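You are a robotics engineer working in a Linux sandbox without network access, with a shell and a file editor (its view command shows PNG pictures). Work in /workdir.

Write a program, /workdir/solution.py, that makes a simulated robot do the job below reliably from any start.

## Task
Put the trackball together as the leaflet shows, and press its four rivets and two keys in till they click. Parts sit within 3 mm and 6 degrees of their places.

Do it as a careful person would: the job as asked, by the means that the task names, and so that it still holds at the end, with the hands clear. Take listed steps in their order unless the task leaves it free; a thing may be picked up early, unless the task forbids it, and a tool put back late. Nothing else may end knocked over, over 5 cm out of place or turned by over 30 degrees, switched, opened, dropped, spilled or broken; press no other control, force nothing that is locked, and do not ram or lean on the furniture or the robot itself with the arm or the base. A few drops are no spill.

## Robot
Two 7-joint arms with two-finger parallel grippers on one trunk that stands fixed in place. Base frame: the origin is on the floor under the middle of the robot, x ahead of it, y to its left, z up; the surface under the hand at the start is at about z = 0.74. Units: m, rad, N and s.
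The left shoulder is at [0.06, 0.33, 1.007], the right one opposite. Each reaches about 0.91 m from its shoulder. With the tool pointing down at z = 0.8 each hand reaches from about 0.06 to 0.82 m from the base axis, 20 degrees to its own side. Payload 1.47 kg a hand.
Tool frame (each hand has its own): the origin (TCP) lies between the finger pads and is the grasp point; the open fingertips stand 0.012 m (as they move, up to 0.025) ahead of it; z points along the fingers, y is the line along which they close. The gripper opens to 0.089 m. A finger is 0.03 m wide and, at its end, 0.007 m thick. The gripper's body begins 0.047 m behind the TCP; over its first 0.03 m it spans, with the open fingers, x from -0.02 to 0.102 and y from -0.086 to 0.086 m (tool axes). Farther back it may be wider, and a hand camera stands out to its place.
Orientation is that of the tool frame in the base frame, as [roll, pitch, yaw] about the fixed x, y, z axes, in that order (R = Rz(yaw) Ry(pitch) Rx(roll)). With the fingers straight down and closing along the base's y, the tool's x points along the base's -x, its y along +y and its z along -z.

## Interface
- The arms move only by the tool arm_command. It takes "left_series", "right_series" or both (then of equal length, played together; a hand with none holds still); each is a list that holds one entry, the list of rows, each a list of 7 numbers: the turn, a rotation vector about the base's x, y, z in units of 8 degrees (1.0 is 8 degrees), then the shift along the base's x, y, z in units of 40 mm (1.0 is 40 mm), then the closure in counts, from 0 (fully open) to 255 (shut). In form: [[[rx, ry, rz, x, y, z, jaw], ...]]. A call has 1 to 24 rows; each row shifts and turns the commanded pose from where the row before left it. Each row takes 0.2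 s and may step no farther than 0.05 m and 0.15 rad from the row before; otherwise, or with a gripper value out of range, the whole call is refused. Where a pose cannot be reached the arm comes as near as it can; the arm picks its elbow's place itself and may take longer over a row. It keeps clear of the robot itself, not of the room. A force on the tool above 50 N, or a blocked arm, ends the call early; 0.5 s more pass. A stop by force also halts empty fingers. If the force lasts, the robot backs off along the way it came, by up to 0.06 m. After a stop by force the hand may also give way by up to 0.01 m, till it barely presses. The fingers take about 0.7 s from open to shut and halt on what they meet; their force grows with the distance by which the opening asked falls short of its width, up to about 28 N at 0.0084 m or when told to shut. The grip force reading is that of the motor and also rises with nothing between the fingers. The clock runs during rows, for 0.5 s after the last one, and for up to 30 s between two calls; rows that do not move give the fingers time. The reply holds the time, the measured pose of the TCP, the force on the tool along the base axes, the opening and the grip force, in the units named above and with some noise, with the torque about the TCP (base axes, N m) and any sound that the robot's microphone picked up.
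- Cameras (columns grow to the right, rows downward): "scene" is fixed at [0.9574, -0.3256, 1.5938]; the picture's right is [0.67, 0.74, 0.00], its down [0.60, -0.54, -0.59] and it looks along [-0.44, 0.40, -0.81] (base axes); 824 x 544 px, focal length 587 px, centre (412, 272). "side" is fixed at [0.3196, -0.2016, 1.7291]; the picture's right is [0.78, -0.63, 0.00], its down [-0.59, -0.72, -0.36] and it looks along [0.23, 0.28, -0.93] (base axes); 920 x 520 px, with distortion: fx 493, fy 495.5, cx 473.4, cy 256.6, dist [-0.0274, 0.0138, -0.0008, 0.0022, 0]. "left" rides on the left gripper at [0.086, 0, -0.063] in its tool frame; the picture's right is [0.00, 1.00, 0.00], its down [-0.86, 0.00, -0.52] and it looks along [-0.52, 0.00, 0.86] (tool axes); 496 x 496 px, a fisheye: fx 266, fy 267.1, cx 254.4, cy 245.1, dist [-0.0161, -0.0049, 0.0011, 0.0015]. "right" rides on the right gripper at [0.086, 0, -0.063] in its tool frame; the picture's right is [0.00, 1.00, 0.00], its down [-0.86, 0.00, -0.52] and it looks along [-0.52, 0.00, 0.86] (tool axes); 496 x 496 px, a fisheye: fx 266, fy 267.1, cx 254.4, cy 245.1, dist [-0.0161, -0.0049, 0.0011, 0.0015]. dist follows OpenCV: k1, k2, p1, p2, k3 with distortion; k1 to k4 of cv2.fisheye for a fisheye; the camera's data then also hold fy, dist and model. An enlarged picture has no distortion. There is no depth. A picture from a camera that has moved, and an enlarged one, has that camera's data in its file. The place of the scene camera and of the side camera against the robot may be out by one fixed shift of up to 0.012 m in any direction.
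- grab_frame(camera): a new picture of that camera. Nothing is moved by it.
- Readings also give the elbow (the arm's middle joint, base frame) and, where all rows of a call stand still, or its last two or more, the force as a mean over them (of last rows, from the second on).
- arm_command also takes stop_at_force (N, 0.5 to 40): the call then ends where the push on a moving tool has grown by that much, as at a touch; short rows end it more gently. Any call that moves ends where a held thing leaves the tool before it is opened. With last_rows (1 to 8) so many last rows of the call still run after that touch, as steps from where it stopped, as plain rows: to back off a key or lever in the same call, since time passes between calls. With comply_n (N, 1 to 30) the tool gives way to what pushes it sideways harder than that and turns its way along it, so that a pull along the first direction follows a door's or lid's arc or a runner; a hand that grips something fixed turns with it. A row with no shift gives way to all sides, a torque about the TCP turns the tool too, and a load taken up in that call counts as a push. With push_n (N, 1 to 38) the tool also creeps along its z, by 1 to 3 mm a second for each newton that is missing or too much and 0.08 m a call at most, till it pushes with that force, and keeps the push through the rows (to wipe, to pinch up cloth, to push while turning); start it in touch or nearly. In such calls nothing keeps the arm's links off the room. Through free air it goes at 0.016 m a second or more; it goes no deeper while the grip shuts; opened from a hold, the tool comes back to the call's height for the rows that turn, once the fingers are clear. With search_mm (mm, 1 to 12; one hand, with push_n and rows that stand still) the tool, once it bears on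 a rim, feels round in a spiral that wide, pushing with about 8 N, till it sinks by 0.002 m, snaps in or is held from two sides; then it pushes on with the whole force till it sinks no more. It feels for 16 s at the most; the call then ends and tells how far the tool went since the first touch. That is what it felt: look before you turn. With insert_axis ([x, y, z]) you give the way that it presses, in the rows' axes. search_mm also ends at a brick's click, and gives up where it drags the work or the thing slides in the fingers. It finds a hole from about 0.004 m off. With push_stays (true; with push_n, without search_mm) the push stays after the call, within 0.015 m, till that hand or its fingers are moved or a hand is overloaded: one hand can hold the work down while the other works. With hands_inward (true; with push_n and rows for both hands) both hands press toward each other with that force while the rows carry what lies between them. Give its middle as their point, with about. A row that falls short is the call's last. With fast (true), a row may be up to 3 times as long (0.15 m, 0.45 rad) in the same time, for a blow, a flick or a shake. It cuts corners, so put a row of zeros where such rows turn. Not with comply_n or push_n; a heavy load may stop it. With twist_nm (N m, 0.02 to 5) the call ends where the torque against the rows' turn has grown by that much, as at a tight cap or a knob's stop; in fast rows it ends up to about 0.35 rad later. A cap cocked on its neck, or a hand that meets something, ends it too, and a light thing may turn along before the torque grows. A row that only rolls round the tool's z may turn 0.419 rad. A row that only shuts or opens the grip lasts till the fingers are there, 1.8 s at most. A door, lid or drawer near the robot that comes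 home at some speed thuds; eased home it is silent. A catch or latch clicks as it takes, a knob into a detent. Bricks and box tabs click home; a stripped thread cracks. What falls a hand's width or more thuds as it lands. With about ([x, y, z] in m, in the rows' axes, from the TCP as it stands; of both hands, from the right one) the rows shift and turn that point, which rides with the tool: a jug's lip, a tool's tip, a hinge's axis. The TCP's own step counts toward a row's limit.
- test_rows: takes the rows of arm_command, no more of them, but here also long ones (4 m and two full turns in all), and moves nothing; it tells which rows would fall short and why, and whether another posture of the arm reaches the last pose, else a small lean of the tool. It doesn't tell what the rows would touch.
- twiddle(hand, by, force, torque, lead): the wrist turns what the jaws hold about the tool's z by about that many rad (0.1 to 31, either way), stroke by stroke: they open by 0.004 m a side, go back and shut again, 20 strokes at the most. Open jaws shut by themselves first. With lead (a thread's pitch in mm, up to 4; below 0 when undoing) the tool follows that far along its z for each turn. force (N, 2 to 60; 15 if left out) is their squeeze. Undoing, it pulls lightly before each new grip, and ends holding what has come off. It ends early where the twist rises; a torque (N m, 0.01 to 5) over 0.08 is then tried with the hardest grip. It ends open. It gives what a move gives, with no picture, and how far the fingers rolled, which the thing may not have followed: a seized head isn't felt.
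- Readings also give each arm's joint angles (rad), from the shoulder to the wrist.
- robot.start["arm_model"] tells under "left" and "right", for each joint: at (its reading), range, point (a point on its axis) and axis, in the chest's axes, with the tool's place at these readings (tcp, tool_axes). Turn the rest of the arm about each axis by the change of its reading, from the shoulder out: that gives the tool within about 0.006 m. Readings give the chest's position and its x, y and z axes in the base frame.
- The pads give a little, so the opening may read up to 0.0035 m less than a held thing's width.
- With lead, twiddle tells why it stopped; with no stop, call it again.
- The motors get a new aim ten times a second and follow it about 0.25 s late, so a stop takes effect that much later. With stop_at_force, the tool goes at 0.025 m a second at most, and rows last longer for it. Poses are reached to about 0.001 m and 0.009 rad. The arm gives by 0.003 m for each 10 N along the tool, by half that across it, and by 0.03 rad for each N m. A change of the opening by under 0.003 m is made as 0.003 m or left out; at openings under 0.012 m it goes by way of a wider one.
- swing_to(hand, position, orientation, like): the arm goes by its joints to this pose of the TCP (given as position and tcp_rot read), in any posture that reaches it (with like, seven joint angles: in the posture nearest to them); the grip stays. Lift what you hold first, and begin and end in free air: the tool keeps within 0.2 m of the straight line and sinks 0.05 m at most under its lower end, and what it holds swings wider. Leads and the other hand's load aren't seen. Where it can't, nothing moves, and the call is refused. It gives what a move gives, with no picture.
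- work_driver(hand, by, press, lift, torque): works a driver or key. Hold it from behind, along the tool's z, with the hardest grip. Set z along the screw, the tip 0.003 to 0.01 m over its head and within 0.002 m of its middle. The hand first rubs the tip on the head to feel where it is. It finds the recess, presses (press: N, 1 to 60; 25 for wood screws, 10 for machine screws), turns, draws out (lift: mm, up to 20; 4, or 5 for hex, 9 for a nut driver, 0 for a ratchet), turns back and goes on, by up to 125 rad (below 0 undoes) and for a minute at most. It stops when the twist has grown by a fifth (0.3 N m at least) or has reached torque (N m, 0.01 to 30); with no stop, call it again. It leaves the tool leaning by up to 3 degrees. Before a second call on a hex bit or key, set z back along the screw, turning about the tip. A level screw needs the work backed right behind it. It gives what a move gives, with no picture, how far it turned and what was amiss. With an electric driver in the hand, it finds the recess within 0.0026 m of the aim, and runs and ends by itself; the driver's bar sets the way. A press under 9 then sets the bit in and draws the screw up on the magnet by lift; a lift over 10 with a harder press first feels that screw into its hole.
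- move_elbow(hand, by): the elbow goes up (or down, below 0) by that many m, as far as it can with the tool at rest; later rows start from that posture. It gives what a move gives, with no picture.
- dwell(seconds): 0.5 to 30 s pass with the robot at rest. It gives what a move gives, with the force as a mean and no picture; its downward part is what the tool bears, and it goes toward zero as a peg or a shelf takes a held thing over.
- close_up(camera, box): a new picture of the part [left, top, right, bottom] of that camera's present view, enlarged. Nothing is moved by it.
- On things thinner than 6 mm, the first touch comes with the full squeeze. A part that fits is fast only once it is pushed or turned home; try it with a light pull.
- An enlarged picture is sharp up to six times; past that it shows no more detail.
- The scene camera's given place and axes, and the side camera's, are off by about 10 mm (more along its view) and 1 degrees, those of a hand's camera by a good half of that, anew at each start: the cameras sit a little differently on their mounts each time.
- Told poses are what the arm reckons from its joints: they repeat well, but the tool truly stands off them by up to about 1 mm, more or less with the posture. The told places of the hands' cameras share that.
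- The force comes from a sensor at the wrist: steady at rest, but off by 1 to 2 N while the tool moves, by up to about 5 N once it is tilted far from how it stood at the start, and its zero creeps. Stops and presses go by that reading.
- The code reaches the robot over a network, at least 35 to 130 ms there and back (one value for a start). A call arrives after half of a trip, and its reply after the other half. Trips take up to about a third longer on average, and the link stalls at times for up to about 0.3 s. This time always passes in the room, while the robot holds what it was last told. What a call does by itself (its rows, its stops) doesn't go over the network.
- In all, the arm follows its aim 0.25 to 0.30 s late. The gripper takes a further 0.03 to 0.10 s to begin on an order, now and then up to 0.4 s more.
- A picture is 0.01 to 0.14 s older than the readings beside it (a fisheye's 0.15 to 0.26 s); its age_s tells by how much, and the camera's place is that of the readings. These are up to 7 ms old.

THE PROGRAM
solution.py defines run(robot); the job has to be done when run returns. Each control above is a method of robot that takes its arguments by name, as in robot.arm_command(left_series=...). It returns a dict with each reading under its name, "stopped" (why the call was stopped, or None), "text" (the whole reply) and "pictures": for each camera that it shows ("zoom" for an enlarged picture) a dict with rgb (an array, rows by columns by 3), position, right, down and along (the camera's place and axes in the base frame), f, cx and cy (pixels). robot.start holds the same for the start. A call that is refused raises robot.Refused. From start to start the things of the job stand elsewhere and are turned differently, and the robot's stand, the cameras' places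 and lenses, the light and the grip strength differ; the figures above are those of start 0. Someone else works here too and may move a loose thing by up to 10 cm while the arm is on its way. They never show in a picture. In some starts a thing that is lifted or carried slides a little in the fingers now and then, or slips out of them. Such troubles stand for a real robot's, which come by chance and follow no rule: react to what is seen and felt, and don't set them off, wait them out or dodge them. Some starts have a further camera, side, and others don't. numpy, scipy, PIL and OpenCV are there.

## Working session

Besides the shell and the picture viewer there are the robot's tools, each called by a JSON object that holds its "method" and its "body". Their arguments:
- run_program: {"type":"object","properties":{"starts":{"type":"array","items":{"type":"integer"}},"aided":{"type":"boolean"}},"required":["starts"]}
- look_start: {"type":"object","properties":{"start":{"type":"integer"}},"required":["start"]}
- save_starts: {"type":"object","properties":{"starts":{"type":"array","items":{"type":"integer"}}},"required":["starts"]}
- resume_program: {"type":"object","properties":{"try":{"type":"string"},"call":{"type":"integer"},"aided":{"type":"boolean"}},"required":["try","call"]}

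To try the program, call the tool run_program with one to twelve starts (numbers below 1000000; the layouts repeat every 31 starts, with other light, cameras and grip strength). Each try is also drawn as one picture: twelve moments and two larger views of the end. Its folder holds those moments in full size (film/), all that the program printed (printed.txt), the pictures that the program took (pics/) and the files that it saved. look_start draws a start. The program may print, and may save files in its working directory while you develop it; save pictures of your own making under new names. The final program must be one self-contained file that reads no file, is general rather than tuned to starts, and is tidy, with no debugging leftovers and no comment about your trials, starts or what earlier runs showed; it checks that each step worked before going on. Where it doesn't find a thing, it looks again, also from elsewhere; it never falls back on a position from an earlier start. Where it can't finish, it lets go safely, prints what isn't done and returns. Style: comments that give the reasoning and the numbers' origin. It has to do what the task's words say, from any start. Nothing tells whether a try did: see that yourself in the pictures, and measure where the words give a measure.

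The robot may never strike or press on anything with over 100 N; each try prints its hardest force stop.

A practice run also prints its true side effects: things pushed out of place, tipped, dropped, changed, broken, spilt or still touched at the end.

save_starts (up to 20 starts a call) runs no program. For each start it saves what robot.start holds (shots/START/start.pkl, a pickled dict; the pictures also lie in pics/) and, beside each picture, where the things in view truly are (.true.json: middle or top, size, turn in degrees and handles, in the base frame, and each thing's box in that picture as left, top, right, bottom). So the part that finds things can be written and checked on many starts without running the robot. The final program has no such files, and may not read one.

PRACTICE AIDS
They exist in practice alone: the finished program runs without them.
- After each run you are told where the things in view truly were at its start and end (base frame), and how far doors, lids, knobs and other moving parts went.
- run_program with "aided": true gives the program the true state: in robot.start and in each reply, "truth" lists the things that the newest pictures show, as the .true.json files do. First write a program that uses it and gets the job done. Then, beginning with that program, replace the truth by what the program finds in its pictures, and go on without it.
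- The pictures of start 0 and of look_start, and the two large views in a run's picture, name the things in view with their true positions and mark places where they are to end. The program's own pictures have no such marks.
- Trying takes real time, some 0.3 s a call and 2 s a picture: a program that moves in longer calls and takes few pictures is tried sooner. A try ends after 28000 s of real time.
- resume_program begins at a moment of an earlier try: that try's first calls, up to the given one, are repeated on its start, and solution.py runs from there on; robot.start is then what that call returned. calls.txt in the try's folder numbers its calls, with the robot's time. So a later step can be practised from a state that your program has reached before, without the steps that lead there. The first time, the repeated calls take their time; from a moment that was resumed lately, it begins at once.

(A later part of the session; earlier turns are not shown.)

```bash
cd /workdir; cat src/d_arm.py src/e_sight.py src/f_hand.py
```

```text
# ----------------------------------------------------------------------------------------------
# An arm's kinematics, from the model that the robot tells.
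# ----------------------------------------------------------------------------------------------

class Arm:
    MIDDLE = np.array([0, 0.3, 0, 1.6, 0, 1.2, 0])        # elbow up, tool down in front of the shoulder

    def __init__(self, start, side):
        model = start["arm_model"][side]
        chest = pose(1000 * np.array(start["chest position"]), np.array(start["chest axes"]).T)
        self.at, self.limits = np.array(model["at"]), np.array(model["range"])
        self.points = apply(chest, 1000 * np.array(model["point"]))
        self.axes = unit(np.array(model["axis"]) @ chest[:3, :3].T)
        self.tool = chest @ pose(1000 * np.array(model["tcp"]), np.array(model["tool_axes"]).T)
        self.crosses = [np.cross(np.eye(3), a) for a in self.axes]
        self.shoulder = self.points[1]
        self.span = norm(self.points[3] - self.shoulder) + norm(self.points[4] - self.points[3])
        wrist = apply(inv(self.tool), self.points[4])
        self.wrist_back, self.wrist_aside = -wrist[2], norm(wrist[:2])

    def forward(self, q):
        """For rows of joint angles: the tool's poses, and the joints' places and axes."""
        R, t, points, axes = np.tile(np.eye(3), (len(q), 1, 1)), np.zeros((len(q), 3)), [], []
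        for j, K in enumerate(self.crosses):
            points.append(R @ self.points[j] + t)
            axes.append(R @ self.axes[j])
            a = (q[:, j] - self.at[j])[:, None, None]
            R = R @ (np.eye(3) + np.sin(a) * K + (1 - np.cos(a)) * (K @ K))
            t = points[-1] - R @ self.points[j]
        T = np.tile(np.eye(4), (len(q), 1, 1))
        T[:, :3, :3], T[:, :3, 3] = R, t
        return T @ self.tool, np.stack(points, 1), np.stack(axes, 1)

    def solve(self, T, q, rounds=50):
        """Damped least squares from each row of q. The spare freedom keeps the arm's two roll joints
        small, so the elbow stays up. Returns the angles and whether they reach T."""
        for k in range(rounds):
            now, points, axes = self.forward(q)
            error = np.c_[(T[..., :3, 3] - now[:, :3, 3]) / 300,
                          Rotation.from_matrix(T[..., :3, :3] @ now[:, :3, :3].transpose(0, 2, 1)).as_rotvec()]
            J = np.concatenate([np.cross(axes, now[:, None, :3, 3] - points) / 300, axes], 2)
            pull = -q * [0, 0, 0.2, 0, 0.1, 0, 0] * (k < rounds - 20)
            wish = error - np.einsum("nji,nj->ni", J, pull)
            step = pull + (J @ np.linalg.solve(J.transpose(0, 2, 1) @ J + 1e-3 * np.eye(6), wish[..., None]))[..., 0]
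            q = q + step * np.minimum(1, 0.3 / np.maximum(np.abs(step).max(1, keepdims=True), 1e-9))
            q = np.clip(q, self.limits[:, 0] + 0.06, self.limits[:, 1] - 0.06)
        return q, norm(error, axis=1) < 2e-3

    def postures(self, T, now):
        """The sound postures that reach T, the nearest to the present one first."""
        seeds = np.tile(self.MIDDLE, (6, 1))
        seeds[:, 6] = np.linspace(-2.6, 2.6, 6)
        q, reached = self.solve(T, np.vstack([now, seeds]))
        q = q[reached & (np.abs(q[:, 2]) < 1.6) & (np.abs(q[:, 4]) < 2.2)]
        return q[np.argsort(np.abs(q - now).max(1) + 3 * np.abs(q[:, 2]) + np.abs(q[:, 4]))]

    def spare_reach(self, T):
        """How much farther (mm) the arm could stretch at these tool poses. The wrist's middle lies
        beside the tool's axis, and the last joint can turn it toward the shoulder."""
        back = T[..., :3, 3] - self.wrist_back * T[..., :3, 2] - self.shoulder
        along = (back * T[..., :3, 2]).sum(-1)
        aside = np.sqrt(np.maximum((back * back).sum(-1) - along ** 2, 0))
        return self.span - np.hypot(along, aside - self.wrist_aside)


# ----------------------------------------------------------------------------------------------
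# Seeing: a known shape is first searched for over many poses, then fitted to the pictures' edges.
# ----------------------------------------------------------------------------------------------

class View:
    """An enlarged picture, the pose T of its camera, and the solids that stand in the way."""

    def __init__(self, picture, T, gain, screens=()):
        self.rgb, self.T, self.gain, self.screens = picture["rgb"], T, gain, list(screens)
        self.f, self.middle = picture["f"], np.array([picture["cx"], picture["cy"]]) - 0.5

    @property
    def eye(self):
        return self.T[:3, 3]

    def project(self, points):
        local = (points - self.eye) @ self.T[:3, :3]
        return local[..., :2] / np.maximum(local[..., 2:], 1.0) * self.f + self.middle

    def shows(self, points, screens=()):
        u = self.project(points)
        seen = (u > 2).all(1) & (u < np.array(self.rgb.shape[1::-1]) - 3).all(1)
        for solid, T in self.screens + list(screens):
            if seen.any():
                seen[seen] = ~solid.blocks(apply(inv(T), self.eye), apply(inv(T), points[seen]))
        return seen

    def sample(self, u, blur):
        """Balanced colours at the pixels u (rows, columns, 2), smoothed over `blur` pixels."""
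        image = cv2.GaussianBlur(self.rgb, (0, 0), max(blur, 0.6)).astype(np.float32)
        return cv2.remap(image, u.astype(np.float32), None, cv2.INTER_LINEAR, None, cv2.BORDER_REPLICATE) * self.gain

    def edges_near(self, points, across, reach):
        """The colour steps on a line through each point: their offsets (mm) and strengths (0 to 1)."""
        u = self.project(points)
        sideways = self.project(points + across) - u
        along = self.project(points + 0.4 * unit(np.cross(across, points - self.eye))) - u
        scale = np.median(norm(sideways, axis=1))
        step = max(0.7 / scale, reach / 14)
        offsets = np.arange(-16, 17) * step
        lines = u[:, None] + offsets[:, None] * sideways[:, None]
        colours = self.sample(np.vstack([lines + k * along[:, None] for k in (-1, 0, 1)]), 0.7 * step * scale)
        colours = colours.reshape(3, len(u), -1, 3).mean(0)
        slope = norm(colours[:, 2:] - colours[:, :-2], axis=2)
        before, here, after = slope[:, :-2], slope[:, 1:-1], slope[:, 2:]
        between = np.clip(0.5 * (after - before) / np.maximum(2 * here - after - before, 1e-6), -0.5, 0.5)
        contrast = here / (colours[:, 2:-2].mean(2) + 15)
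        # A step of an eighth of the brightness counts half; grain and the board's texture stay well below it.
        return offsets[2:-2] + between * step, ((here > before) & (here >= after)) / (1 + (0.12 / (contrast + 1e-6)) ** 2)

    def visible_outline(self, solid, T, screens):
        points, across = solid.outline(apply(inv(T), self.eye))
        points, across = apply(T, points), across @ T[:3, :3].T
        seen = self.shows(points, screens)
        return points[seen], across[seen]

    def plan_view(self, centre, half, step, hidden=()):
        """The picture laid onto the level plane through `centre` (rows along x, columns along y, 2 x half
        of each), and where it counts: inside the picture, clear of the fingers and the `hidden` solids."""
        plane = centre + step * np.stack(np.meshgrid(*(np.arange(-n, n) for n in half), [0], indexing="ij"), -1)[:, :, 0]
        u = self.project(plane).astype(np.float32)
        clear = np.ones(self.rgb.shape[:2], np.uint8)
        for solid, T in self.screens + list(hidden):
            for hull in solid.hulls:
                corners = np.clip(self.project(apply(T, hull)), -3e4, 3e4).astype(np.int32)
                cv2.fillConvexPoly(clear, cv2.convexHull(corners), 0)
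        clear = cv2.erode(cv2.remap(clear, u, None, cv2.INTER_NEAREST), np.ones((3, 3)))
        return self.sample(u, 0.5 * step * self.f / norm(centre - self.eye)), clear > 0


def fit(solid, T, views, reaches, screens=(), prior=None):
    """The pose near T at which the solid's edges lie on the pictures' edges, looked for within each
    of the `reaches` (mm) in turn. Every nearby colour step pulls, and the pull narrows, so that a
    shadow beside the true edge loses out. A prior is a pose and a 6 x 6 weight for gap_between()."""
    hold = 0.05 * np.diag([1, 1, 1] + [solid.radius ** 2] * 3)
    for reach in reaches:
        found = []
        for view in views:
            points, across = view.visible_outline(solid, T, screens)
            if len(points):
                found.append((np.c_[across, np.cross(points - T[:3, 3], across)], *view.edges_near(points, across, reach)))
        if not found:
            break
        J, offsets, strengths = (np.vstack(column) for column in zip(*found))
        wish, weight = (gap_between(T, prior[0]), prior[1]) if prior else (np.zeros(6), 0 * hold)
        step = np.zeros(6)
        for width in reach * np.array([0.5, 0.5, 0.4, 0.4, 0.3, 0.3, 0.25, 0.25]):
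            pull = strengths * np.exp(-0.5 * ((offsets - (J @ step)[:, None]) / width) ** 2)
            total = pull.sum(1) + 1e-9
            trust = total / (total + 0.3)
            step = np.linalg.solve(J.T @ (J * trust[:, None]) + hold + weight,
                                   J.T @ (trust * (pull * offsets).sum(1) / total) + weight @ wish)
        T = nudge(T, step)
    return T


def support(solid, T, view, tolerance, screens=()):
    """The share of the solid's visible edge points that have a colour step within the tolerance (mm),
    and the number of these points."""
    points, across = view.visible_outline(solid, T, screens)
    if not len(points):
        return 0.0, 0
    offsets, strengths = view.edges_near(points, across, 3 * tolerance)
    return (strengths * np.exp(-0.5 * (offsets / tolerance) ** 2)).max(1).mean(), len(points)


SIGHTS, BINS = spread(160), 8


@functools.cache
def template(solid, sight):
    """A fixed number of edge points and of face points, as seen from one of the SIGHTS."""
    eye, count = 400 * SIGHTS[sight], int(40 + 1.5 * solid.radius)
    points, across = solid.outline(eye)
    faces, colours, facing = solid.surface(eye)
    some = np.linspace(0, len(points) - 1, count).astype(int)
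    others = np.searchsorted(np.cumsum(facing) / facing.sum(), (np.arange(count) + 0.5) / count)
    return points[some], across[some], faces[others], colours[others]


def gradients(plan):
    """How clear an edge there is at each pixel (0 to 1), and twice the direction across it."""
    gx, gy = cv2.Sobel(plan, -1, 0, 1) / 4, cv2.Sobel(plan, -1, 1, 0) / 4
    xx, yy, xy = (gx * gx).sum(2), (gy * gy).sum(2), (gx * gy).sum(2)
    contrast = np.hypot(xx - yy, 2 * xy) / (plan.mean(2) + 15) ** 2
    return contrast / (contrast + 0.15 ** 2), np.arctan2(2 * xy, xx - yy)


def edge_maps(plan):
    """For each of BINS directions, how clear an edge runs across that direction at or beside a pixel."""
    strength, heading = gradients(plan)
    return [cv2.dilate(strength * np.maximum(np.cos(heading - 2 * np.pi * k / BINS), 0), np.ones((3, 3)))
            for k in range(BINS)]


def colour_maps(rgb):
    """How well balanced pixels go with each of the COLOURS (0 to 1). The bounds lie between the values
    measured on the parts and those on the board (0, 0.12, 0.22), the mat and the table."""
    def ramp(value, low, high):
        return np.clip((value - low) / (high - low), 0, 1)

    r, g, b = np.moveaxis(np.log(rgb + 8), -1, 0)
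    light, red, yellow = np.log((rgb.mean(-1) + 8) / (BOARD_RGB.mean() + 8)), r - g, g - b
    plain = ramp(np.abs(red), 0.2, 0.07) * ramp(np.abs(yellow), 0.24, 0.1)
    maps = {None: 0.5 + 0 * light,
            "black": ramp(light, -0.45, -1.0) * ramp(np.abs(red), 0.45, 0.25) * ramp(np.abs(yellow), 0.6, 0.35),
            "white": plain * ramp(light, -0.8, -0.2), "steel": plain, "grey": plain * ramp(light, 0.1, -0.2),
            "orange": ramp(red, 0.18, 0.35) * ramp(yellow, 0.2, 0.4), "red": ramp(red, 0.15, 0.35),
            "green": ramp(red, -0.05, -0.25) * ramp(yellow, 0.0, 0.2), "blue": ramp(yellow, -0.1, -0.3),
            "yellow": ramp(yellow, 0.5, 1.0) * ramp(red, 0.4, 0.25)}
    return [maps[colour] for colour in COLOURS]


def tint(solid, T, view, screens=()):
    """The share of the solid's visible surface that has its colours. A small patch of another colour,
    such as a switch's button, counts more than its size: it tells which way round the part lies."""
    points, colours, facing = solid.surface(apply(inv(T), view.eye))
    seen = view.shows(apply(T, points), screens)
    if not seen.any():
        return 0.0
    maps = np.array(colour_maps(view.sample(view.project(apply(T, points[seen]))[None], 1.0)[0]))
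    colours, facing = colours[seen], facing[seen]
    return np.average(maps[colours, np.arange(len(colours))], weights=facing / np.bincount(colours, facing)[colours] ** 0.7)


def search(solid, poses, views, centre, reach, step, tinted=True):
    """Tries each of the poses (given about x = y = 0) at every second pixel within `reach` mm of the
    centre. Returns the poses at their best places and their scores, the best first. On a level
    plane a sideways shift of the solid is the same shift of its picture, which makes this quick."""
    count = int(reach / (2 * step))
    border, side = int(2.2 * solid.radius / step), 2 * count + 1
    poses = shift(centre[0], centre[1]) @ poses
    turned, total = poses[:, :3, :3].transpose(0, 2, 1), 0
    for view in views:
        plan, clear = view.plan_view(centre + step * (X + Y), [2 * count + border + 1] * 2, step)
        maps = (255 * np.where(clear, edge_maps(plan) + (colour_maps(plan) if tinted else []), 0.2)).astype(np.uint8)
        phases = np.array([[maps[:, a::2, b::2] for b in (0, 1)] for a in (0, 1)])
        windows = np.lib.stride_tricks.sliding_window_view(phases, (side, side), axis=(3, 4))
        sights = (np.einsum("nij,nj->ni", turned, view.eye - poses[:, :3, 3]) @ SIGHTS.T).argmax(1)
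        used, which = np.unique(sights, return_inverse=True)
        points, across, faces, colours = (np.array(a)[which] for a in zip(*(template(solid, k) for k in used)))
        across = across @ turned
        bins = np.round(np.arctan2(across[..., 1], across[..., 0]) / np.pi * BINS).astype(int) % BINS
        score = np.float32(1 / len(views))
        for local, layers in [(points, bins), (faces, BINS + colours)][:1 + tinted]:
            ray = apply(poses, local) - view.eye
            on_plane = view.eye[:2] + ray[..., :2] * (centre[2] - view.eye[2]) / ray[..., 2:]
            cells = np.clip(np.round((on_plane - centre[:2]) / step).astype(int) + border, 0, 2 * border)
            summed = np.zeros((len(poses), side, side), np.uint16)
            for layer, i, j in zip(layers.T, *cells.T):
                summed += windows[i % 2, j % 2, layer, i // 2, j // 2]
            score = score * summed / np.float32(255 * layers.shape[1])
        total = total + score.reshape(len(poses), -1)
    poses[:, :2, 3] += 2 * step * (np.c_[np.divmod(total.argmax(1), side)] - count)
    order = np.argsort(-total.max(1))
    return poses[order], total.max(1)[order]


# ----------------------------------------------------------------------------------------------
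# A hand: its readings, moves and camera, all in the kit's frame.
# ----------------------------------------------------------------------------------------------

class Trouble(Exception):
    """A step that did not work."""


# The opening (mm) that the fingers take at a closure, as measured with nothing between them.
CLOSURES = [255, 245, 235, 225, 215, 200, 175, 150, 100, 50, 0]
OPENINGS = [0.0, 3.9, 7.6, 10.9, 14.0, 19.0, 28.0, 36.7, 54.0, 72.0, 88.8]
CAMERA = np.array([86.0, 0.0, -63.0])


def camera_pose(picture):
    axes = np.c_[picture["right"], picture["down"], picture["along"]]
    return pose(1000 * np.array(picture["position"]), Rotation.from_matrix(axes).as_matrix())


def viewpoint(eye, aim, heading, off=15):
    """The tool's pose that puts its camera at `eye`, on the side `heading` (degrees about z), and
    sees `aim` at `off` degrees from the tool's z. The fingers begin to hide things at about 43."""
    sight = unit(np.array(aim, float) - eye)
    y = unit(np.cross(sight, turn(Z, heading)[:3, 0]))
    R = np.c_[np.cross(y, sight), y, sight] @ turn(Y, off)[:3, :3]
    return pose(eye - R @ CAMERA, R)


class Hand:
    def __init__(self, robot, side, readings):
        self.robot, self.side, self.readings = robot, side, readings
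        self.sign = 1 if side == "left" else -1
        self.arm = Arm(robot.start, side)
        self.base = np.eye(4)                     # the robot's base in the kit's frame, as this arm reckons it
        self.mount = np.eye(4)                    # the true camera in the frame of the told one
        self.gain = np.ones(3, np.float32)
        self.closure = 0
        self.load, self.grip, self.width = None, None, 0    # the part held, the tool in its frame, its width
        self.lens = robot.start["pictures"][side]
        self.told_camera = inv(self.tool) @ camera_pose(self.lens)

    @property
    def tool(self):
        R = Rotation.from_euler("xyz", self.readings[self.side + "_tcp_rot"]).as_matrix()
        return self.base @ pose(1000 * np.array(self.readings[self.side + "_position"]), R)

    @property
    def joints(self):
        return np.array(self.readings[self.side + "_joint angles"])

    @property
    def gap(self):
        return 1000 * self.readings[self.side + "_finger_gap"]

    def call(self, control, **arguments):
        reply = getattr(self.robot, control)(**arguments)
        self.readings.update({name: value for name, value in reply.items() if name != "pictures"})
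        return reply

    def postures(self, T):
        return self.arm.postures(inv(self.base) @ T, self.joints)

    def spare_reach(self, T):
        return self.arm.spare_reach(inv(self.base) @ T)

    def swing(self, posture, T=None):
        """By the joints to the posture, and there to the pose T. A joint's turn of much over half a
        round is refused, so a long way is gone in legs."""
        for legs in range(int(np.abs(posture - self.joints).max() / 2.6) + 1, 0, -1):
            stop = self.joints + (posture - self.joints) / legs
            goal = self.arm.forward(stop[None])[0][0] if legs > 1 or T is None else inv(self.base) @ T
            try:
                reply = self.call("swing_to", hand=self.side, position=(goal[:3, 3] / 1000).tolist(), like=stop.tolist(),
                                  orientation=Rotation.from_matrix(goal[:3, :3]).as_euler("xyz").tolist())
            except self.robot.Refused as refusal:
                raise Trouble(f"the {self.side} arm would not swing: {refusal}")
            if reply["stopped"]:
                raise Trouble(f"the {self.side} arm was stopped: {reply['stopped']}")

    def rows(self, path, speed):
        """Rows that lead from where the tool is through the poses of the path at `speed` mm/s."""
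        rows, R = [], self.base[:3, :3].T
        for A, B in zip([self.tool] + path, path):
            step = gap_between(A, B)
            count = int(max(norm(step[:3]) / (0.2 * speed), norm(step[3:]) / 0.12)) + 1
            rows += [(np.r_[np.degrees(R @ step[3:]) / 8, R @ step[:3] / 40] / count).tolist() + [self.closure]] * count
        return rows

    def play(self, rows, **options):
        for k in range(0, len(rows), 24):
            reply = self.call("arm_command", **{self.side + "_series": [rows[k:k + 24]]}, **options)
            if reply["stopped"]:
                break
        return reply

    def move(self, *path, speed=120, **options):
        return self.play(self.rows(list(path), speed), **options)

    def set_opening(self, opening):
        self.closure = int(round(np.interp(opening, OPENINGS, CLOSURES)))
        return self.play([[0] * 6 + [self.closure]])

    def settle(self, seconds=0.5):
        """A picture is up to 0.26 s older than the pose told with it, so the arm must have come to rest."""
        self.call("dwell", seconds=seconds)

    def enlarge(self, low, high):
        """A close-up of the part low..high of the image plane at distance 1. It spans its box's
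        corners with the fisheye's bend taken out, so the box is inscribed in these corners."""
        corners = np.array([low, (low[0], high[1]), (high[0], low[1]), high])
        aside = norm(corners, axis=1, keepdims=True) + 1e-9
        bearing = np.arctan(aside)
        bent = bearing * (1 + np.polyval(np.r_[self.lens["dist"][::-1], 0], bearing ** 2))
        u = corners / aside * bent * self.lens["f"] + [self.lens["cx"], self.lens["cy"]]
        frame = np.r_[np.floor([u[:2, 0].max(), u[::2, 1].max()]), np.ceil([u[2:, 0].min(), u[1::2, 1].min()])]
        frame = np.clip(frame, 0, len(self.lens["rgb"])).astype(int).tolist()
        return self.call("close_up", camera=self.side, box=frame)["pictures"]["zoom"]

    def look(self, points, tile=2.0):
        """A view that takes in the points, pieced together from close-ups `tile` wide at most. One
        0.3 wide is enlarged six times, the most that is sharp."""
        local = apply(inv(self.tool @ self.told_camera @ self.mount), points)
        flat = np.clip(local[:, :2] / np.maximum(local[:, 2:], 1), -0.95, 0.95)
        counts = np.ceil(np.ptp(flat, axis=0) / tile + 1e-6).astype(int)
        width = max((np.ptp(flat, axis=0) / counts).max(), 0.3)
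        low = np.clip((flat.min(0) + flat.max(0) - counts * width) / 2, -1, 1 - counts * width)
        size = len(self.lens["rgb"])
        f, rgb = size / width, np.zeros((*(counts[::-1] * size), 3), np.float32)
        for cell in np.ndindex(*counts):
            piece = self.enlarge(low + width * (np.array(cell) - 0.02), low + width * (np.array(cell) + 1.02))
            scale = piece["f"] / f
            origin = np.array([piece["cx"], piece["cy"]]) - 0.5 + piece["f"] * low + scale / 2
            layer = cv2.warpAffine(np.dstack([piece["rgb"], np.ones((size, size))]).astype(np.float32),
                                   np.c_[scale * np.eye(2), origin], rgb.shape[1::-1], None,
                                   cv2.INTER_CUBIC | cv2.WARP_INVERSE_MAP)
            # Each close-up is exposed anew; where it overlaps the ones before, it is matched to them.
            inside = np.abs(layer[..., 3] - 1) < 0.01
            shared = inside & rgb.any(2)
            exposure = rgb[shared].mean() / layer[shared, :3].mean() if shared.any() else 1.0
            own = np.zeros_like(inside)
            own[cell[1] * size:, cell[0] * size:][:size, :size] = True
            fill = inside & (own | ~shared)
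            rgb[fill] = exposure * layer[fill, :3]
        rgb = np.clip(rgb + 0.5, 0, 255).astype(np.uint8)
        told = camera_pose(piece)
        view = View({"rgb": rgb, "f": f, "cx": -f * low[0], "cy": -f * low[1]}, self.base @ told @ self.mount,
                    self.gain, [(finger_solid(round(self.gap * 2) / 2), self.tool)])
        view.told = told
        return view
```

```bash
cd /workdir; cat src/g_find.py
```

```text
# ----------------------------------------------------------------------------------------------
# Finding the loose parts, however they lie.
# ----------------------------------------------------------------------------------------------

class Kind:
    """A sort of part. `cues` are the colours that give it away and `grain` the mm to a pixel at which it is
    searched for; `ups` the directions of its own frame that may point up when it lies about; `twins` the
    turns that leave it the same; `drops` the heights over its seat from which it may be let go."""

    def __init__(self, name, solid, count, cues, grain, ups, yaws, twins, drops):
        self.name, self.solid, self.count, self.grain = name, solid, count, grain
        self.cues, self.twins, self.drops = [COLOURS.index(colour) for colour in cues], np.array(twins), drops
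        self.size = np.ptp(solid.hull, axis=0).max() / 2
        self.poses = np.array([turn(Z, yaw) @ self.lying(up) for up in ups for yaw in np.arange(yaws) * 360 / yaws])

    def lying(self, up):
        """The pose in which it rests on the plane z = 0, over the origin, with `up` pointing up."""
        T = pose(R=Rotation.align_vectors([Z], [unit(np.array(up, float))])[0].as_matrix())
        hull = apply(T, self.solid.hull)
        return shift(*-hull.mean(0)[:2], -hull[:, 2].min()) @ T

    def squared(self, T):
        """The same pose with a round part's free spin set so that its y is level."""
        if self.solid is BALL:
            return pose(T[:3, 3])
        if len(self.twins) > 2:
            axis = Z if self.solid is RIVET else X
            return min((T @ turn(axis, a) for a in range(180)), key=lambda spun: abs(spun[2, 1]))
        return T


class Thing:
    def __init__(self, solid, T, kind=None, quality=1.0):
        self.solid, self.T, self.kind, self.quality = solid, T, kind, quality
        self.seat = None                          # where it has been put, once that is done

    @property
    def middle(self):
        return apply(self.T, (self.solid.hull.min(0) + self.solid.hull.max(0)) / 2)


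def solids(things):
    return [(thing.solid, thing.T) for thing in things]


def screens_of(things):
    """The solids that may hide a part. The board is sunk a little, or it would hide the lower edges of what lies on it."""
    return [(solid, shift(z=-2) @ T if solid is BOARD else T) for solid, T in solids(things)]


# Flat on any face, or leaning by 22 or 45 degrees on the board's edge or on something else.
ANY_UP = [up for up in itertools.product((-1, -0.4, 0, 0.4, 1), repeat=3) if max(np.abs(up)) == 1]
HALF_UPS = [up for up in ANY_UP if up[:2] >= (0, 0)]               # for parts alike after half a turn
ROUND_UPS = [(np.sin(a), 0, np.cos(a)) for a in np.radians(np.arange(0, 181, 15))]
ROLLER_UPS = [(np.sin(a), 0, np.cos(a)) for a in np.radians([-90, -40, -27, -16, -7, 0, 7, 16, 27, 40, 90])]
SAME, HALF_TURNS = [np.eye(4)], [np.eye(4), turn(Z, 180)]
ROLLS, SPINS = ([turn(axis, a) for a in range(0, 360, 15)] for axis in (X, Z))
# In the order in which they are looked for: what is found no longer misleads the search for the rest.
# A part is let go no higher than where its seat's walls already guide it.
KINDS = {kind.name: kind for kind in (
    Kind("ball", BALL, 1, ["yellow"], 1.5, [Z], 1, [S @ turn(Y, a) for S in SPINS for a in range(-45, 46, 15)], [0]),
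    Kind("cover", COVER, 1, ["blue"], 1.8, [Z], 90, SAME, [0, 10, 13, 16, 19]),
    Kind("switch", SWITCH, 2, ["orange"], 0.9, HALF_UPS, 24, HALF_TURNS, [0, 2, 4]),
    Kind("encoder", ENCODER, 2, ["black", "steel"], 1.0, ROLLER_UPS, 36, ROLLS, [0, 1.2, 2.4]),
    Kind("sensor", SENSOR, 2, ["black", "green"], 1.0, ANY_UP, 24, SAME, [0, 2]),
    Kind("rivet", RIVET, 4, ["black"], 0.8, ROUND_UPS, 24, SPINS, [3, 5]),
    Kind("idler", IDLER, 1, ["steel"], 1.0, ROLLER_UPS[5:], 36, [H @ R for H in HALF_TURNS for R in ROLLS], [0, 1.2, 2.4]),
    Kind("key", KEY, 2, ["white"], 1.0, HALF_UPS, 30, HALF_TURNS, [3, 6]))}


# True parts match by 0.5 to 0.9 (a white key on the white table least), other things by less than 0.4.
PLAUSIBLE, SURE, GOOD = 0.42, 0.52, 0.68


def likely_places(kind, views, hidden, centre, half):
    """Places within `half` of the centre where all views show the kind's colours amid edges of every
    direction (which the long edges of board and mat lack), the likeliest first."""
    step, total, count = 1.5, 0, 0
    cells, blur = (np.array(half) / step).astype(int), 0.5 * kind.size / step
    for view in views:
        plan, clear = view.plan_view(centre, cells, step, hidden)
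        strength, heading = gradients(plan)
        maps = colour_maps(plan)
        edges, along, across, *cues = (cv2.GaussianBlur(np.float32(layer * clear), (0, 0), blur) for layer in (
            strength, strength * np.cos(heading), strength * np.sin(heading), *(maps[k] for k in kind.cues)))
        share = cv2.GaussianBlur(np.float32(clear), (0, 0), blur) ** 2
        cue = np.maximum(edges - np.hypot(along, across), 0) * np.prod(cues, 0) ** (1 / len(cues))
        total, count = total + share * np.log(cue + 1e-4), count + share
    score = np.exp((total + 0.3 * np.log(1e-4)) / (count + 0.3))
    peaks = np.argwhere((score == cv2.dilate(score, np.ones((int(2 * blur) * 2 + 1,) * 2))) & (score > 1e-3))
    peaks = peaks[np.argsort(-score[tuple(peaks.T)])]
    return centre + step * np.pad(peaks - cells, ((0, 0), (0, 1)))


def ground_levels(place, radius, things):
    """The heights of the surfaces on which something at this place may rest."""
    spots = place * (1, 1, 0) + radius * spread(60) * (1, 1, 0)
    heights = np.arange(TABLE_Z, 60)
    columns = spots[:, None] + heights[:, None] * Z
    filled = np.min([thing.solid.distance(apply(inv(thing.T), columns)) for thing in things], 0) <= 0
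    levels, counts = np.unique(np.where(filled, heights, TABLE_Z).max(1), return_counts=True)
    base = 0.0 if BOARD.distance(place * (1, 1, 0)) <= 0 else TABLE_Z
    return sorted({base, *levels[counts >= 9]})


def overlap(solid, T, things):
    """How deep (mm) the solid at T would stick in the things or the table."""
    points = apply(T, solid.face[:, :3])
    depths = [-thing.solid.distance(apply(inv(thing.T), points)).min() for thing in things]
    return max(depths + [TABLE_Z - points[:, 2].min()])


def match(solid, T, views, screens):
    """How well the solid at T explains the views (0 to 1): its edges are there and it has its colours."""
    edges, counts = np.array([support(solid, T, view, 0.8, screens) for view in views]).T
    colours = [tint(solid, T, view, screens) for view in views]
    return np.average(edges * np.sqrt(colours), weights=counts + 1e-9)


def unlike(solid, T, poses):
    """How far (mm) the solid at each of the poses sticks out of the solid at T."""
    return solid.distance(apply(inv(T) @ poses, solid.hull)).max(-1)


def examine(kind, place, views, others):
    """The best match for a part of the kind near the place, and its pose."""
    levels = ground_levels(place, min(kind.size, 20), others)
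    place = place * (1, 1, 0) + (np.mean(levels) + 0.5 * min(kind.size, 30)) * Z
    probes, screens = square(place, 0.5 * kind.size), screens_of(others)
    views = sorted(views, key=lambda view: (-view.shows(probes, screens).sum(), norm(view.eye - place)))
    views = [view for view in views[:4] if view.shows(probes).any()]
    if not views:
        return 0.0, pose(place)

    def tried(T):
        T = fit(kind.solid, T, views, kind.grain * np.array([2.5, 2, 1.5, 1.2]), screens)
        # What is mostly hidden in every view could be anything.
        shown = max(view.shows(apply(T, kind.solid.face[::7, :3]), screens).mean() for view in views)
        return match(kind.solid, T, views, screens) * (overlap(kind.solid, T, others) < 3) * min(shown / 0.7, 1), T

    poses = np.vstack([shift(z=level) @ kind.poses for level in levels])
    poses = search(kind.solid, poses, views, place, 6 + 0.5 * kind.size, kind.grain)[0][:200]
    results = [tried(poses[0])]
    while len(results) < 4 and PLAUSIBLE / 2 < max(quality for quality, _ in results) < GOOD:
        poses = poses[np.minimum(unlike(kind.solid, results[-1][1], poses), unlike(kind.solid, poses[0], poses)) > 3]
        if not len(poses):
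            break
        results.append(tried(poses[0]))
    quality, T = max(results, key=lambda result: result[0])
    if quality > PLAUSIBLE / 2:
        # With its main body in the same place but turned end for end, a part can look much the same.
        body = pose(kind.solid.bodies[0][0].T[:3, 3])
        flips = [T @ body @ turn(axis, 180) @ inv(body) for axis in (X, Z)]
        results += [tried(flip) for flip in flips if unlike(kind.solid, T, flip) > 2]
    return max(results, key=lambda result: result[0])


def find(kind, count, views, others, centre, half):
    """Up to `count` parts of the kind within `half` of the centre, beside the known other things.
    It looks on the open ground first, then also on the fixtures and the cover and in the housing."""
    found, tried = [], []
    for bare in ([BOARD], [BOARD, FIXTURES, HOUSING, COVER]):
        hidden = solids(thing for thing in others if thing.solid not in bare)
        places = likely_places(kind, views, hidden, centre, half)
        for place in [p for p in places if all(norm(p - other) > 4 for other in tried)][:count + 9]:
            sure = [thing for thing in found if thing.quality > SURE]
            if len(sure) >= count:
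                return sure
            if all(norm((thing.middle - place)[:2]) > kind.size for thing in sure):
                tried.append(place)
                quality, T = examine(kind, place, views, others + sure)
                if PLAUSIBLE < quality < GOOD:
                    # The place was but a guess; a second search, centred on what was found, may do better.
                    again = examine(kind, Thing(kind.solid, T).middle, views, others + sure)
                    quality, T = max((quality, T), again, key=lambda result: result[0])
                rivals, found = found + [Thing(kind.solid, kind.squared(T), kind, quality)], []
                for thing in sorted(rivals, key=lambda thing: -thing.quality):
                    if thing.quality > PLAUSIBLE and overlap(kind.solid, thing.T, found) < 3:
                        found.append(thing)
    return found[:count]


def square(centre, half):
    return np.array(centre, float) + half * np.array([(a, b, 0) for a in (-1, 1) for b in (-1, 1)])


def balance(view):
    """Sets the view's gain so that the board, the commonest thing in it, has its true colour."""
    spots = np.array([(x, y, 0) for x in range(-170, 121, 10) for y in range(-315, 316, 10)], float)
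    spots = spots[view.shows(spots, [(HOUSING, np.eye(4))])]
    colours = view.sample(view.project(spots)[None], 1.5)[0] / view.gain
    view.gain = np.float32(BOARD_RGB / np.median(colours, 0))
    return view.gain


def find_furnishings(views):
    """The tray and the leaflet, which the hands have to keep off."""
    return [Thing(TRAY, shift(117.5, 422, TABLE_Z)), Thing(LEAFLET, shift(200, -40, TABLE_Z))]
```

```bash
cd /workdir; cat src/h_plan.py
```

```text
# ----------------------------------------------------------------------------------------------
# Planning: ways to grip each part, and which of them fit where it lies and where it is to go.
# ----------------------------------------------------------------------------------------------

# One finger's collision points, from the middle of its pad's tip edge: first the pad's corners.
FINGER = np.array([(x, y, z) for x in (-15, 15) for y in (0, 7) for z in (0, -PAD_LENGTH)]
                  + [(x, 13, z) for x in (-11, 11) for z in (-9, -PAD_LENGTH)]
                  + [(x, y, 0) for x in np.linspace(-15, 15, 16) for y in (0, 3.5, 7)]
                  + [(x, y, z) for x in (-15, 15) for y in (0, 7) for z in np.arange(-2, -PAD_LENGTH, -2.5)]
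                  + [(x, 7, -4.5) for x in np.linspace(-12, 12, 7)]
                  + [(x, 13, -9) for x in np.linspace(-11, 11, 9)]
                  + [(x, 13, z) for x in (-11, 0, 11) for z in np.arange(-13, -PAD_LENGTH, -4)]
                  + [(x, 0, z) for x in (-8, 0, 8) for z in (-6, -13, -21, -29)], np.float32)
CORNERS = 12
# Balls (x, y, z, r) round the gripper's body, the box on its one side, the camera and the wrist.
BODY = np.array([(4, y, z, 29) for y in (-30, 0, 30) for z in (-70, -100)]
                + [(0, y, -140, 43) for y in (-16, 16)] + [(0, 0, z, 52) for z in (-185, -235)]
                + [(-40, 0, z, 23) for z in (-85, -105)] + [(92, 0, -74, 30), (60, 0, -105, 26)], np.float32)
PLAY = 4.5                                        # by how much the open jaws are wider than the part
BACK_OFF = 60.0                                   # from here the camera sees the part past the fingertips
LEAST_CLEARANCE = 0.25                            # a last resort: the hand is placed to about 0.5 mm
CRUISE_Z = 150.0                                  # a swing may sink by 50, and a part hangs 35 under the tips


def finger_points(gaps, count=None):
    """Both fingers' points in the tool's frame, for each of the openings."""
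    points = FINGER[:count] + np.stack([0 * gaps, gaps / 2, tip_of(gaps)], -1)[:, None].astype(np.float32)
    return np.concatenate([points, points * np.float32([1, -1, 1])], 1)


def body_balls(gaps):
    """The BODY and the links, which run from each finger's root to a knuckle 60 to 86 mm out."""
    root = np.stack([0 * gaps, gaps / 2 + 6, tip_of(gaps) - 44, 0 * gaps + 16], -1)[:, None]
    knuckle = np.stack([0 * gaps, 44 + 0.3 * gaps, 0 * gaps - 55, 0 * gaps + 20], -1)[:, None]
    links = root + np.array([0, 0.33, 0.67, 1])[:, None] * (knuckle - root)
    return np.concatenate([np.tile(BODY, (len(gaps), 1, 1)), links, links * (1, -1, 1, 1)], 1)


def distance_to(things, points, within):
    """The points' distances from the table and the things; exact where it is less than `within`."""
    result = points[..., 2] - TABLE_Z
    for thing in things:
        local = apply(inv(thing.T), points)
        near = ((local > thing.solid.hull.min(0) - within) & (local < thing.solid.hull.max(0) + within)).all(-1)
        result[near] = np.minimum(result[near], thing.solid.distance(local[near]))
    return result


class Room:
    """The free space round a place, on a 1 mm grid. Whatever lies under a thing counts as filled, so
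    a hand that has room can always go straight up."""
    AMPLE, HALF, TOP = 5, 100, 100

    def __init__(self, things, centre):
        self.things, self.low = things, np.r_[np.round(centre[:2]) - self.HALF, TABLE_Z - 2]
        shape = np.array([2 * self.HALF, 2 * self.HALF, self.TOP])
        field = np.tile(np.minimum(np.arange(self.TOP) - 2, self.AMPLE).astype(np.float32), (*shape[:2], 1))
        for thing in things:
            for (body, holes), hull in zip(thing.solid.bodies, thing.solid.hulls):
                corners = apply(thing.T, hull) - self.low
                first = np.maximum(corners.min(0) - self.AMPLE, 0).astype(int)
                last = np.minimum(corners.max(0) + self.AMPLE + 2, shape).astype(int)
                for x in range(first[0], last[0] if (last > first).all() else 0, 16):
                    block = np.s_[x:min(x + 16, last[0]), first[1]:last[1], first[2]:last[2]]
                    local = apply(inv(thing.T), np.moveaxis(np.mgrid[block], 0, -1) + self.low)
                    distance = np.max([body.distance(local)] + [-hole.distance(local) for hole in holes], 0)
                    field[block] = np.minimum(field[block], distance)
        self.field = np.minimum.accumulate(field[..., ::-1], 2)[..., ::-1]

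    def clearance(self, tools, gaps):
        """The least room (mm, AMPLE at most) round the hand at each of the tool poses. The quick
        tests come first, and weed out most poses."""
        result = np.full(len(tools), float(self.AMPLE))
        for test in ("corners", "body", "fingers"):
            left = np.nonzero(result > 0)[0]
            for some in np.split(left, range(500, len(left), 500)):
                if test == "body":
                    balls = body_balls(gaps[some])
                    room = distance_to(self.things, apply(tools[some], balls[..., :3]), 60) - balls[..., 3]
                else:
                    cells = apply(tools[some], finger_points(gaps[some], CORNERS if test == "corners" else None)) - self.low
                    room = map_coordinates(self.field, np.moveaxis(cells, -1, 0), order=1, mode="nearest")
                result[some] = np.minimum(result[some], room.min(1))
        return result


class Grips:
    """Poses of the tool in a part's frame, the part's width between the pads, and how poor each hold is."""

    def __init__(self, entries):
        self.T, self.width, self.cost = (np.array(column) for column in zip(*entries))


def patch(x, z):
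    """Points 1 mm apart over the ranges x and z of the plane midway between the pads."""
    return np.array([(a, 0, b) for a in np.linspace(*x, int(x[1] - x[0]) + 1) for b in np.linspace(*z, int(z[1] - z[0]) + 1)])


def pinch(solid, frame, width, contact, cost=0.0, pitches=range(0, 360, 15)):
    """Grips that close along the frame's y on the `contact` points, with the tool pitched about y
    and the pads set deeper or aside. A hold is better the farther inside the pads' edges the contact
    lies, and the wider it is spread against turning."""
    entries = []
    for pitch in pitches:
        x, _, z = apply(turn(Y, -pitch), contact).T
        for depth in [d for d in (3.5, 5, 7, 10, 14, 19) if d < np.ptp(z) + 8]:
            for aside in x[z < z.min() + depth].mean() + np.arange(-12, 13, 2):
                inside = np.minimum(z.min() + depth - z, 15 - np.abs(x - aside))
                if inside.max() >= 2.9:
                    breadth = np.sqrt(x[inside > 0.5].var() + z[inside > 0.5].var())
                    entries.append((frame @ turn(Y, pitch) @ shift(aside, 0, z.min() + depth - tip_of(width)), width,
                                    cost + 8 / min(inside.max(), 9) + 4 / (min(breadth, 6) + 1)))
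    # The fingers must meet the part on the contact alone, and pass it on their way in.
    tools, fits = np.array([entry[0] for entry in entries]), True
    for gap, back, least in [(width + 0.6, 0, 0.1)] + [(width + PLAY, back, 1.0) for back in (0, 7, 15)]:
        fits &= solid.distance(apply(tools @ shift(z=-back), finger_points(np.array([gap]))[0])).min(1) > least
    return [entry for entry, good in zip(entries, fits) if good]


def both_ways(entries):
    """Each grip also with the camera on the other side."""
    return entries + [(T @ turn(Z, 180), width, cost) for T, width, cost in entries]


def cover_grips():
    """The cover is too wide for the jaws. They take the bridge between the key holes, each pad with one
    corner in a hole, or else reach through the ball's hole and pinch from there to an outer wall."""
    entries = []
    for pitch, depth in itertools.product(range(-50, 51, 10), (4.5, 6, 8)):
        slope = np.radians(max(abs(pitch), 1))
        # Where the top of the cover cuts the pad, measured level from the pad's lowest corner.
        short, long = depth * np.tan(slope), min(depth / np.tan(slope), 30 / np.cos(slope) - depth * np.tan(slope))
        half, side = (short + long) / 2, 1 if pitch >= 0 else -1
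        dipped = shift(side * (long - short) / 2, 0, COVER_HEIGHT - depth) @ turn(Y, 180 + pitch) @ shift(15 * side)
        cost = 2 + 8 / depth
        if half < 9.6:
            entries.append((shift(-51) @ dipped @ shift(z=-tip_of(29.8)), 29.8, cost))
        for yaw, wall in ((0, 79), (90, 81), (180, 71), (270, 65)):
            rim = np.sqrt(27.5 ** 2 - half ** 2)
            entries.append((BALL_XY @ turn(Z, yaw) @ shift(y=(wall + rim) / 2) @ dipped @ shift(z=-tip_of(wall - rim)),
                            wall - rim, cost))
    return both_ways(entries)


@functools.cache
def grips_of(name):
    solid, across_x = KINDS[name].solid, turn(Z, 90)
    if name in ("encoder", "idler"):
        # A roller is best held by its ends: it cannot roll away, and the jaws centre it lengthwise.
        end = 24.0 if name == "encoder" else 17.1
        disc = patch((-7, 7), (-7, 7))
        entries = both_ways(pinch(solid, shift((end - 17.1) / 2) @ across_x, end + 17.1, disc[norm(disc, axis=1) < 7.5], pitches=[180]))
        entries += pinch(solid, np.eye(4), 16, np.vstack([patch((-17, -12), (0, 0)), patch((12, 17), (0, 0))]), 4, range(120, 241, 15))
        if name == "encoder":
            entries += pinch(solid, np.eye(4), 26, patch((22, 24), (0, 0)), 6, range(105, 256, 15))
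    elif name == "sensor":
        entries = both_ways(pinch(solid, across_x, 22, np.vstack([patch((0, 0), (-9, 16)), patch((-5, 5), (-16, -9))]))
                            + pinch(solid, shift(y=-2), 5.6, patch((-7, 7), (4.5, 14.5)), 1)
                            + pinch(solid, np.eye(4), 10, patch((-11, 11), (-16, -9)), 1))
    elif name == "switch":
        entries = (pinch(solid, np.eye(4), 12, patch((-10, 10), (-10, 6))) + pinch(solid, across_x, 20, patch((-6, 6), (-10, 6)))
                   + both_ways(pinch(solid, shift(z=-2) @ turn(X, 90), 16, patch((4, 10), (-6, 6)), 3)))
    elif name == "key":
        entries = pinch(solid, np.eye(4), 28, patch((-18, 18), (3, 5))) + pinch(solid, across_x, 36, patch((-14, 14), (3, 5)))
    elif name == "rivet":
        # It is put in by its head; by its stem or its ends it can be got out of a tight place.
        entries = (pinch(solid, np.eye(4), 14, patch((0, 0), (3.5, 11)), pitches=range(0, 360, 10))
                   + pinch(solid, np.eye(4), 5.9, patch((0, 0), (-8, 3)), 3, range(-90, 91, 15))
                   + both_ways(pinch(solid, shift(z=-0.25) @ turn(X, 90), 22.5, patch((0, 0), (0, 0)), 3, [270])))
    elif name == "ball":
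        entries = pinch(solid, np.eye(4), 2 * BALL_R, patch((0, 0), (0, 0)), pitches=[180])
    else:
        entries = cover_grips()
    return Grips(entries)


def raised(T, height=CRUISE_Z):
    """The tool's pose moved straight up or down till its fingertips are at the height."""
    return shift(z=height - apply(T, 25 * Z)[2]) @ T


class Site:
    """A part's possible poses at one place, and the cost [hand, grip, pose] of holding it so:
    for little room, a leaning tool and a stretched arm; infinite where it cannot be done."""

    def __init__(self, hands, room, grips, poses, taking, extra=0.0):
        self.hands, self.room, self.poses, self.taking, self.postures = hands, room, poses, taking, {}
        self.tools = poses[None].astype(np.float32) @ grips.T[:, None].astype(np.float32)
        lean = angle(self.tools[..., :3, 2], -Z)
        spare = np.array([hand.spare_reach(self.tools) for hand in hands])
        wanted = (lean < 68) & (spare.max(0) > 8)
        if not taking:
            # The open jaws leave straight up, so they have to stand level.
            wanted &= np.abs(self.tools[..., 2, 1]) < 0.2
        tools, width = self.tools[wanted], np.broadcast_to(grips.width[:, None], wanted.shape)[wanted]
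        least = room.clearance(tools, width)
        for back in (0, 12, 30, BACK_OFF) if taking else (0,):
            free = least > LEAST_CLEARANCE
            least[free] = np.minimum(least[free], room.clearance(tools[free] @ shift(z=-back), width[free] + PLAY))
        clearance = np.zeros(wanted.shape)
        clearance[wanted] = least
        self.cost = np.where((clearance > LEAST_CLEARANCE) & (spare > 8),
                             extra + 3 / np.maximum(clearance, 0.1) + (lean / 40) ** 2 + 25 / np.maximum(spare, 1), np.inf)

    def only(self, k):
        """The site with its k-th pose alone."""
        site = copy.copy(self)
        site.poses, site.tools, site.cost, site.postures = self.poses[k:k + 1], self.tools[:, k:k + 1], self.cost[..., k:k + 1], {}
        return site

    def confirm(self, h, g, k):
        """Whether the arm has a posture for this; if not, all holds with the same turn are struck out."""
        hand, tool = self.hands[h], self.tools[g, k].astype(float)
        if (h, g, k) not in self.postures:
            self.postures[h, g, k] = descent(hand, tool, BACK_OFF * self.taking, self.room.things)
        if self.postures[h, g, k] is None:
            self.cost[h][np.abs(self.tools - self.tools[g, k])[..., :3, :3].max((2, 3)) < 0.05] = np.inf
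        return self.postures[h, g, k] is not None


def descent(hand, tool, back, things):
    """The arm's posture at cruising height from which it can come straight down, and then by `back`
    along the tool, to this pose, with its joints well off their stops and its forearm in the free."""
    path = inv(hand.base) @ np.array([tool, tool @ shift(z=-back), raised(tool @ shift(z=-back))])
    for posture in hand.postures(tool)[:2]:
        q, reached = hand.arm.solve(path, np.tile(posture, (3, 1)), 25)
        joints = apply(hand.base, hand.arm.forward(q)[1])
        forearm = joints[:, 3:4] + np.linspace(0, 1, 6)[:, None] * (joints[:, 5:6] - joints[:, 3:4])
        off_stops = np.minimum(q - hand.arm.limits[:, 0], hand.arm.limits[:, 1] - q).min()
        if reached.all() and off_stops > 0.12 and np.ptp(q, axis=0).max() < 0.9 and distance_to(things, forearm, 70).min() > 65:
            return q[2]
    return None


class Hold:
    """One choice out of a Site."""

    def __init__(self, site, grips, h, g, k):
        self.hand, self.pose, self.posture = site.hands[h], site.poses[k], site.postures[h, g, k]
        self.grip, self.width, self.room = grips.T[g], grips.width[g], site.room
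        self.tool, self.cost = site.tools[g, k].astype(float), site.cost[h, g, k] + grips.cost[g] / 2


def choose(grips, *sites):
    """The cheapest hand and grip that serve at all the sites, as one Hold for each; or None."""
    while True:
        total = grips.cost + sum(site.cost.min(2) for site in sites)
        h, g = np.unravel_index(total.argmin(), total.shape)
        if np.isinf(total[h, g]):
            return None
        picks = [site.cost[h, g].argmin() for site in sites]
        if all(site.confirm(h, g, k) for site, k in zip(sites, picks)):
            return [Hold(site, grips, h, g, k) for site, k in zip(sites, picks)]


def lying_site(hands, room, grips, part, slant=0):
    """With a slant of 1 or -1 the jaws come down askew by up to 12 degrees, which gains 50 mm of reach,
    and the part turns into line as they shut."""
    askew = copy.copy(grips)
    askew.T = np.array([T @ shift(z=tip_of(width) - 3) @ turn(X, slant * min(12, 230 / width)) @ shift(z=3 - tip_of(width))
                        for T, width in zip(grips.T, grips.width)])
    touching = part.solid.distance(apply(askew.T, finger_points(grips.width + PLAY))).min(1) < 0.6 * abs(slant)
    return Site(hands, room, askew, part.T @ part.kind.twins, True, np.where(touching, np.inf, 0)[:, None])


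def seat_site(hands, room, grips, kind, seat):
    poses = np.vstack([shift(z=drop) @ seat @ kind.twins for drop in kind.drops])
    return Site(hands, room, grips, poses, False, 0.3 * np.repeat(kind.drops, len(kind.twins)))


# What points up when a part is laid down to be taken for its seat: its top, unless told here. An encoder
# leans by 7 degrees on its wheel. A rivet rests on its head's rim and its tip, which lifts the head by 17.
READY = {"rivet": (1, 0, 0.31), "encoder": (0.12, 0, 1)}
# Other stable ways to lie, for a part that cannot be turned so far in one go. A key leans on its flange.
BETWEEN = {"rivet": [X], "key": [(1, 0, 0.27), (0, 1, 0.27)], "switch": [X, Y], "sensor": [Y]}


def free_spots(part, others):
    """A few places on the board with room round them, at its near edge and on the part's side if may be."""
    spots = np.array([(x, y, 0) for x in range(-145, 100, 15) for y in range(-285, 290, 15)], float)
    room = distance_to([thing for thing in others if thing.solid is not BOARD], spots + 90 * Z, 200)
    for thing in others:
        if thing.solid is not BOARD:
            room = np.minimum(room, thing.solid.distance(apply(inv(thing.T), spots + 5 * Z)))
    merit = np.minimum(room - part.kind.size, 50) - 0.06 * norm(spots - (-130, 0.6 * part.middle[1], 0), axis=1)
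    merit[BOARD.distance(spots + np.sign(spots) * 0.6 * part.kind.size) > 0] = -np.inf
    for _ in range(4):
        spot = spots[merit.argmax()]
        merit[norm(spots - spot, axis=1) < 70] = -np.inf
        yield spot


def plan_rest(hands, grips, part, others, source, goal):
    """Holds for laying the part down so that it can then be taken for the goal, or failing that, so that it
    can then be laid down that way. Without a goal, for laying it anywhere else."""
    kind = part.kind
    for spot in free_spots(part, others):
        if goal is None and norm((spot - part.middle)[:2]) < 60:
            continue
        room, target = Room(others, spot), goal
        for ups in ([READY.get(kind.name, Z)], [part.T[2, :3]] + BETWEEN.get(kind.name, [])):
            poses = np.array([pose(spot) @ turn(Z, yaw) @ kind.lying(up) for up in ups for yaw in range(0, 360, 15)])
            poses = poses[distance_to(others, apply(shift(z=6) @ poses, part.solid.face[::5, :3]), 10).min(1) > 4]
            if not len(poses):
                break
            rest = Site(hands, room, grips, poses, True)
            first, second = ((grips.cost[:, None] + site.cost.min(2)[..., None] + rest.cost).min((0, 1))
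                             for site in (source, target or source))
            for k in [k for k in np.argsort(first + second)[:8] if np.isfinite(first + second)[k]]:
                holds = choose(grips, source, rest.only(k))
                if holds and (target is None or choose(grips, rest.only(k), target)):
                    return holds
            if target:
                rest.cost, target = rest.cost + second, rest
    return None
```

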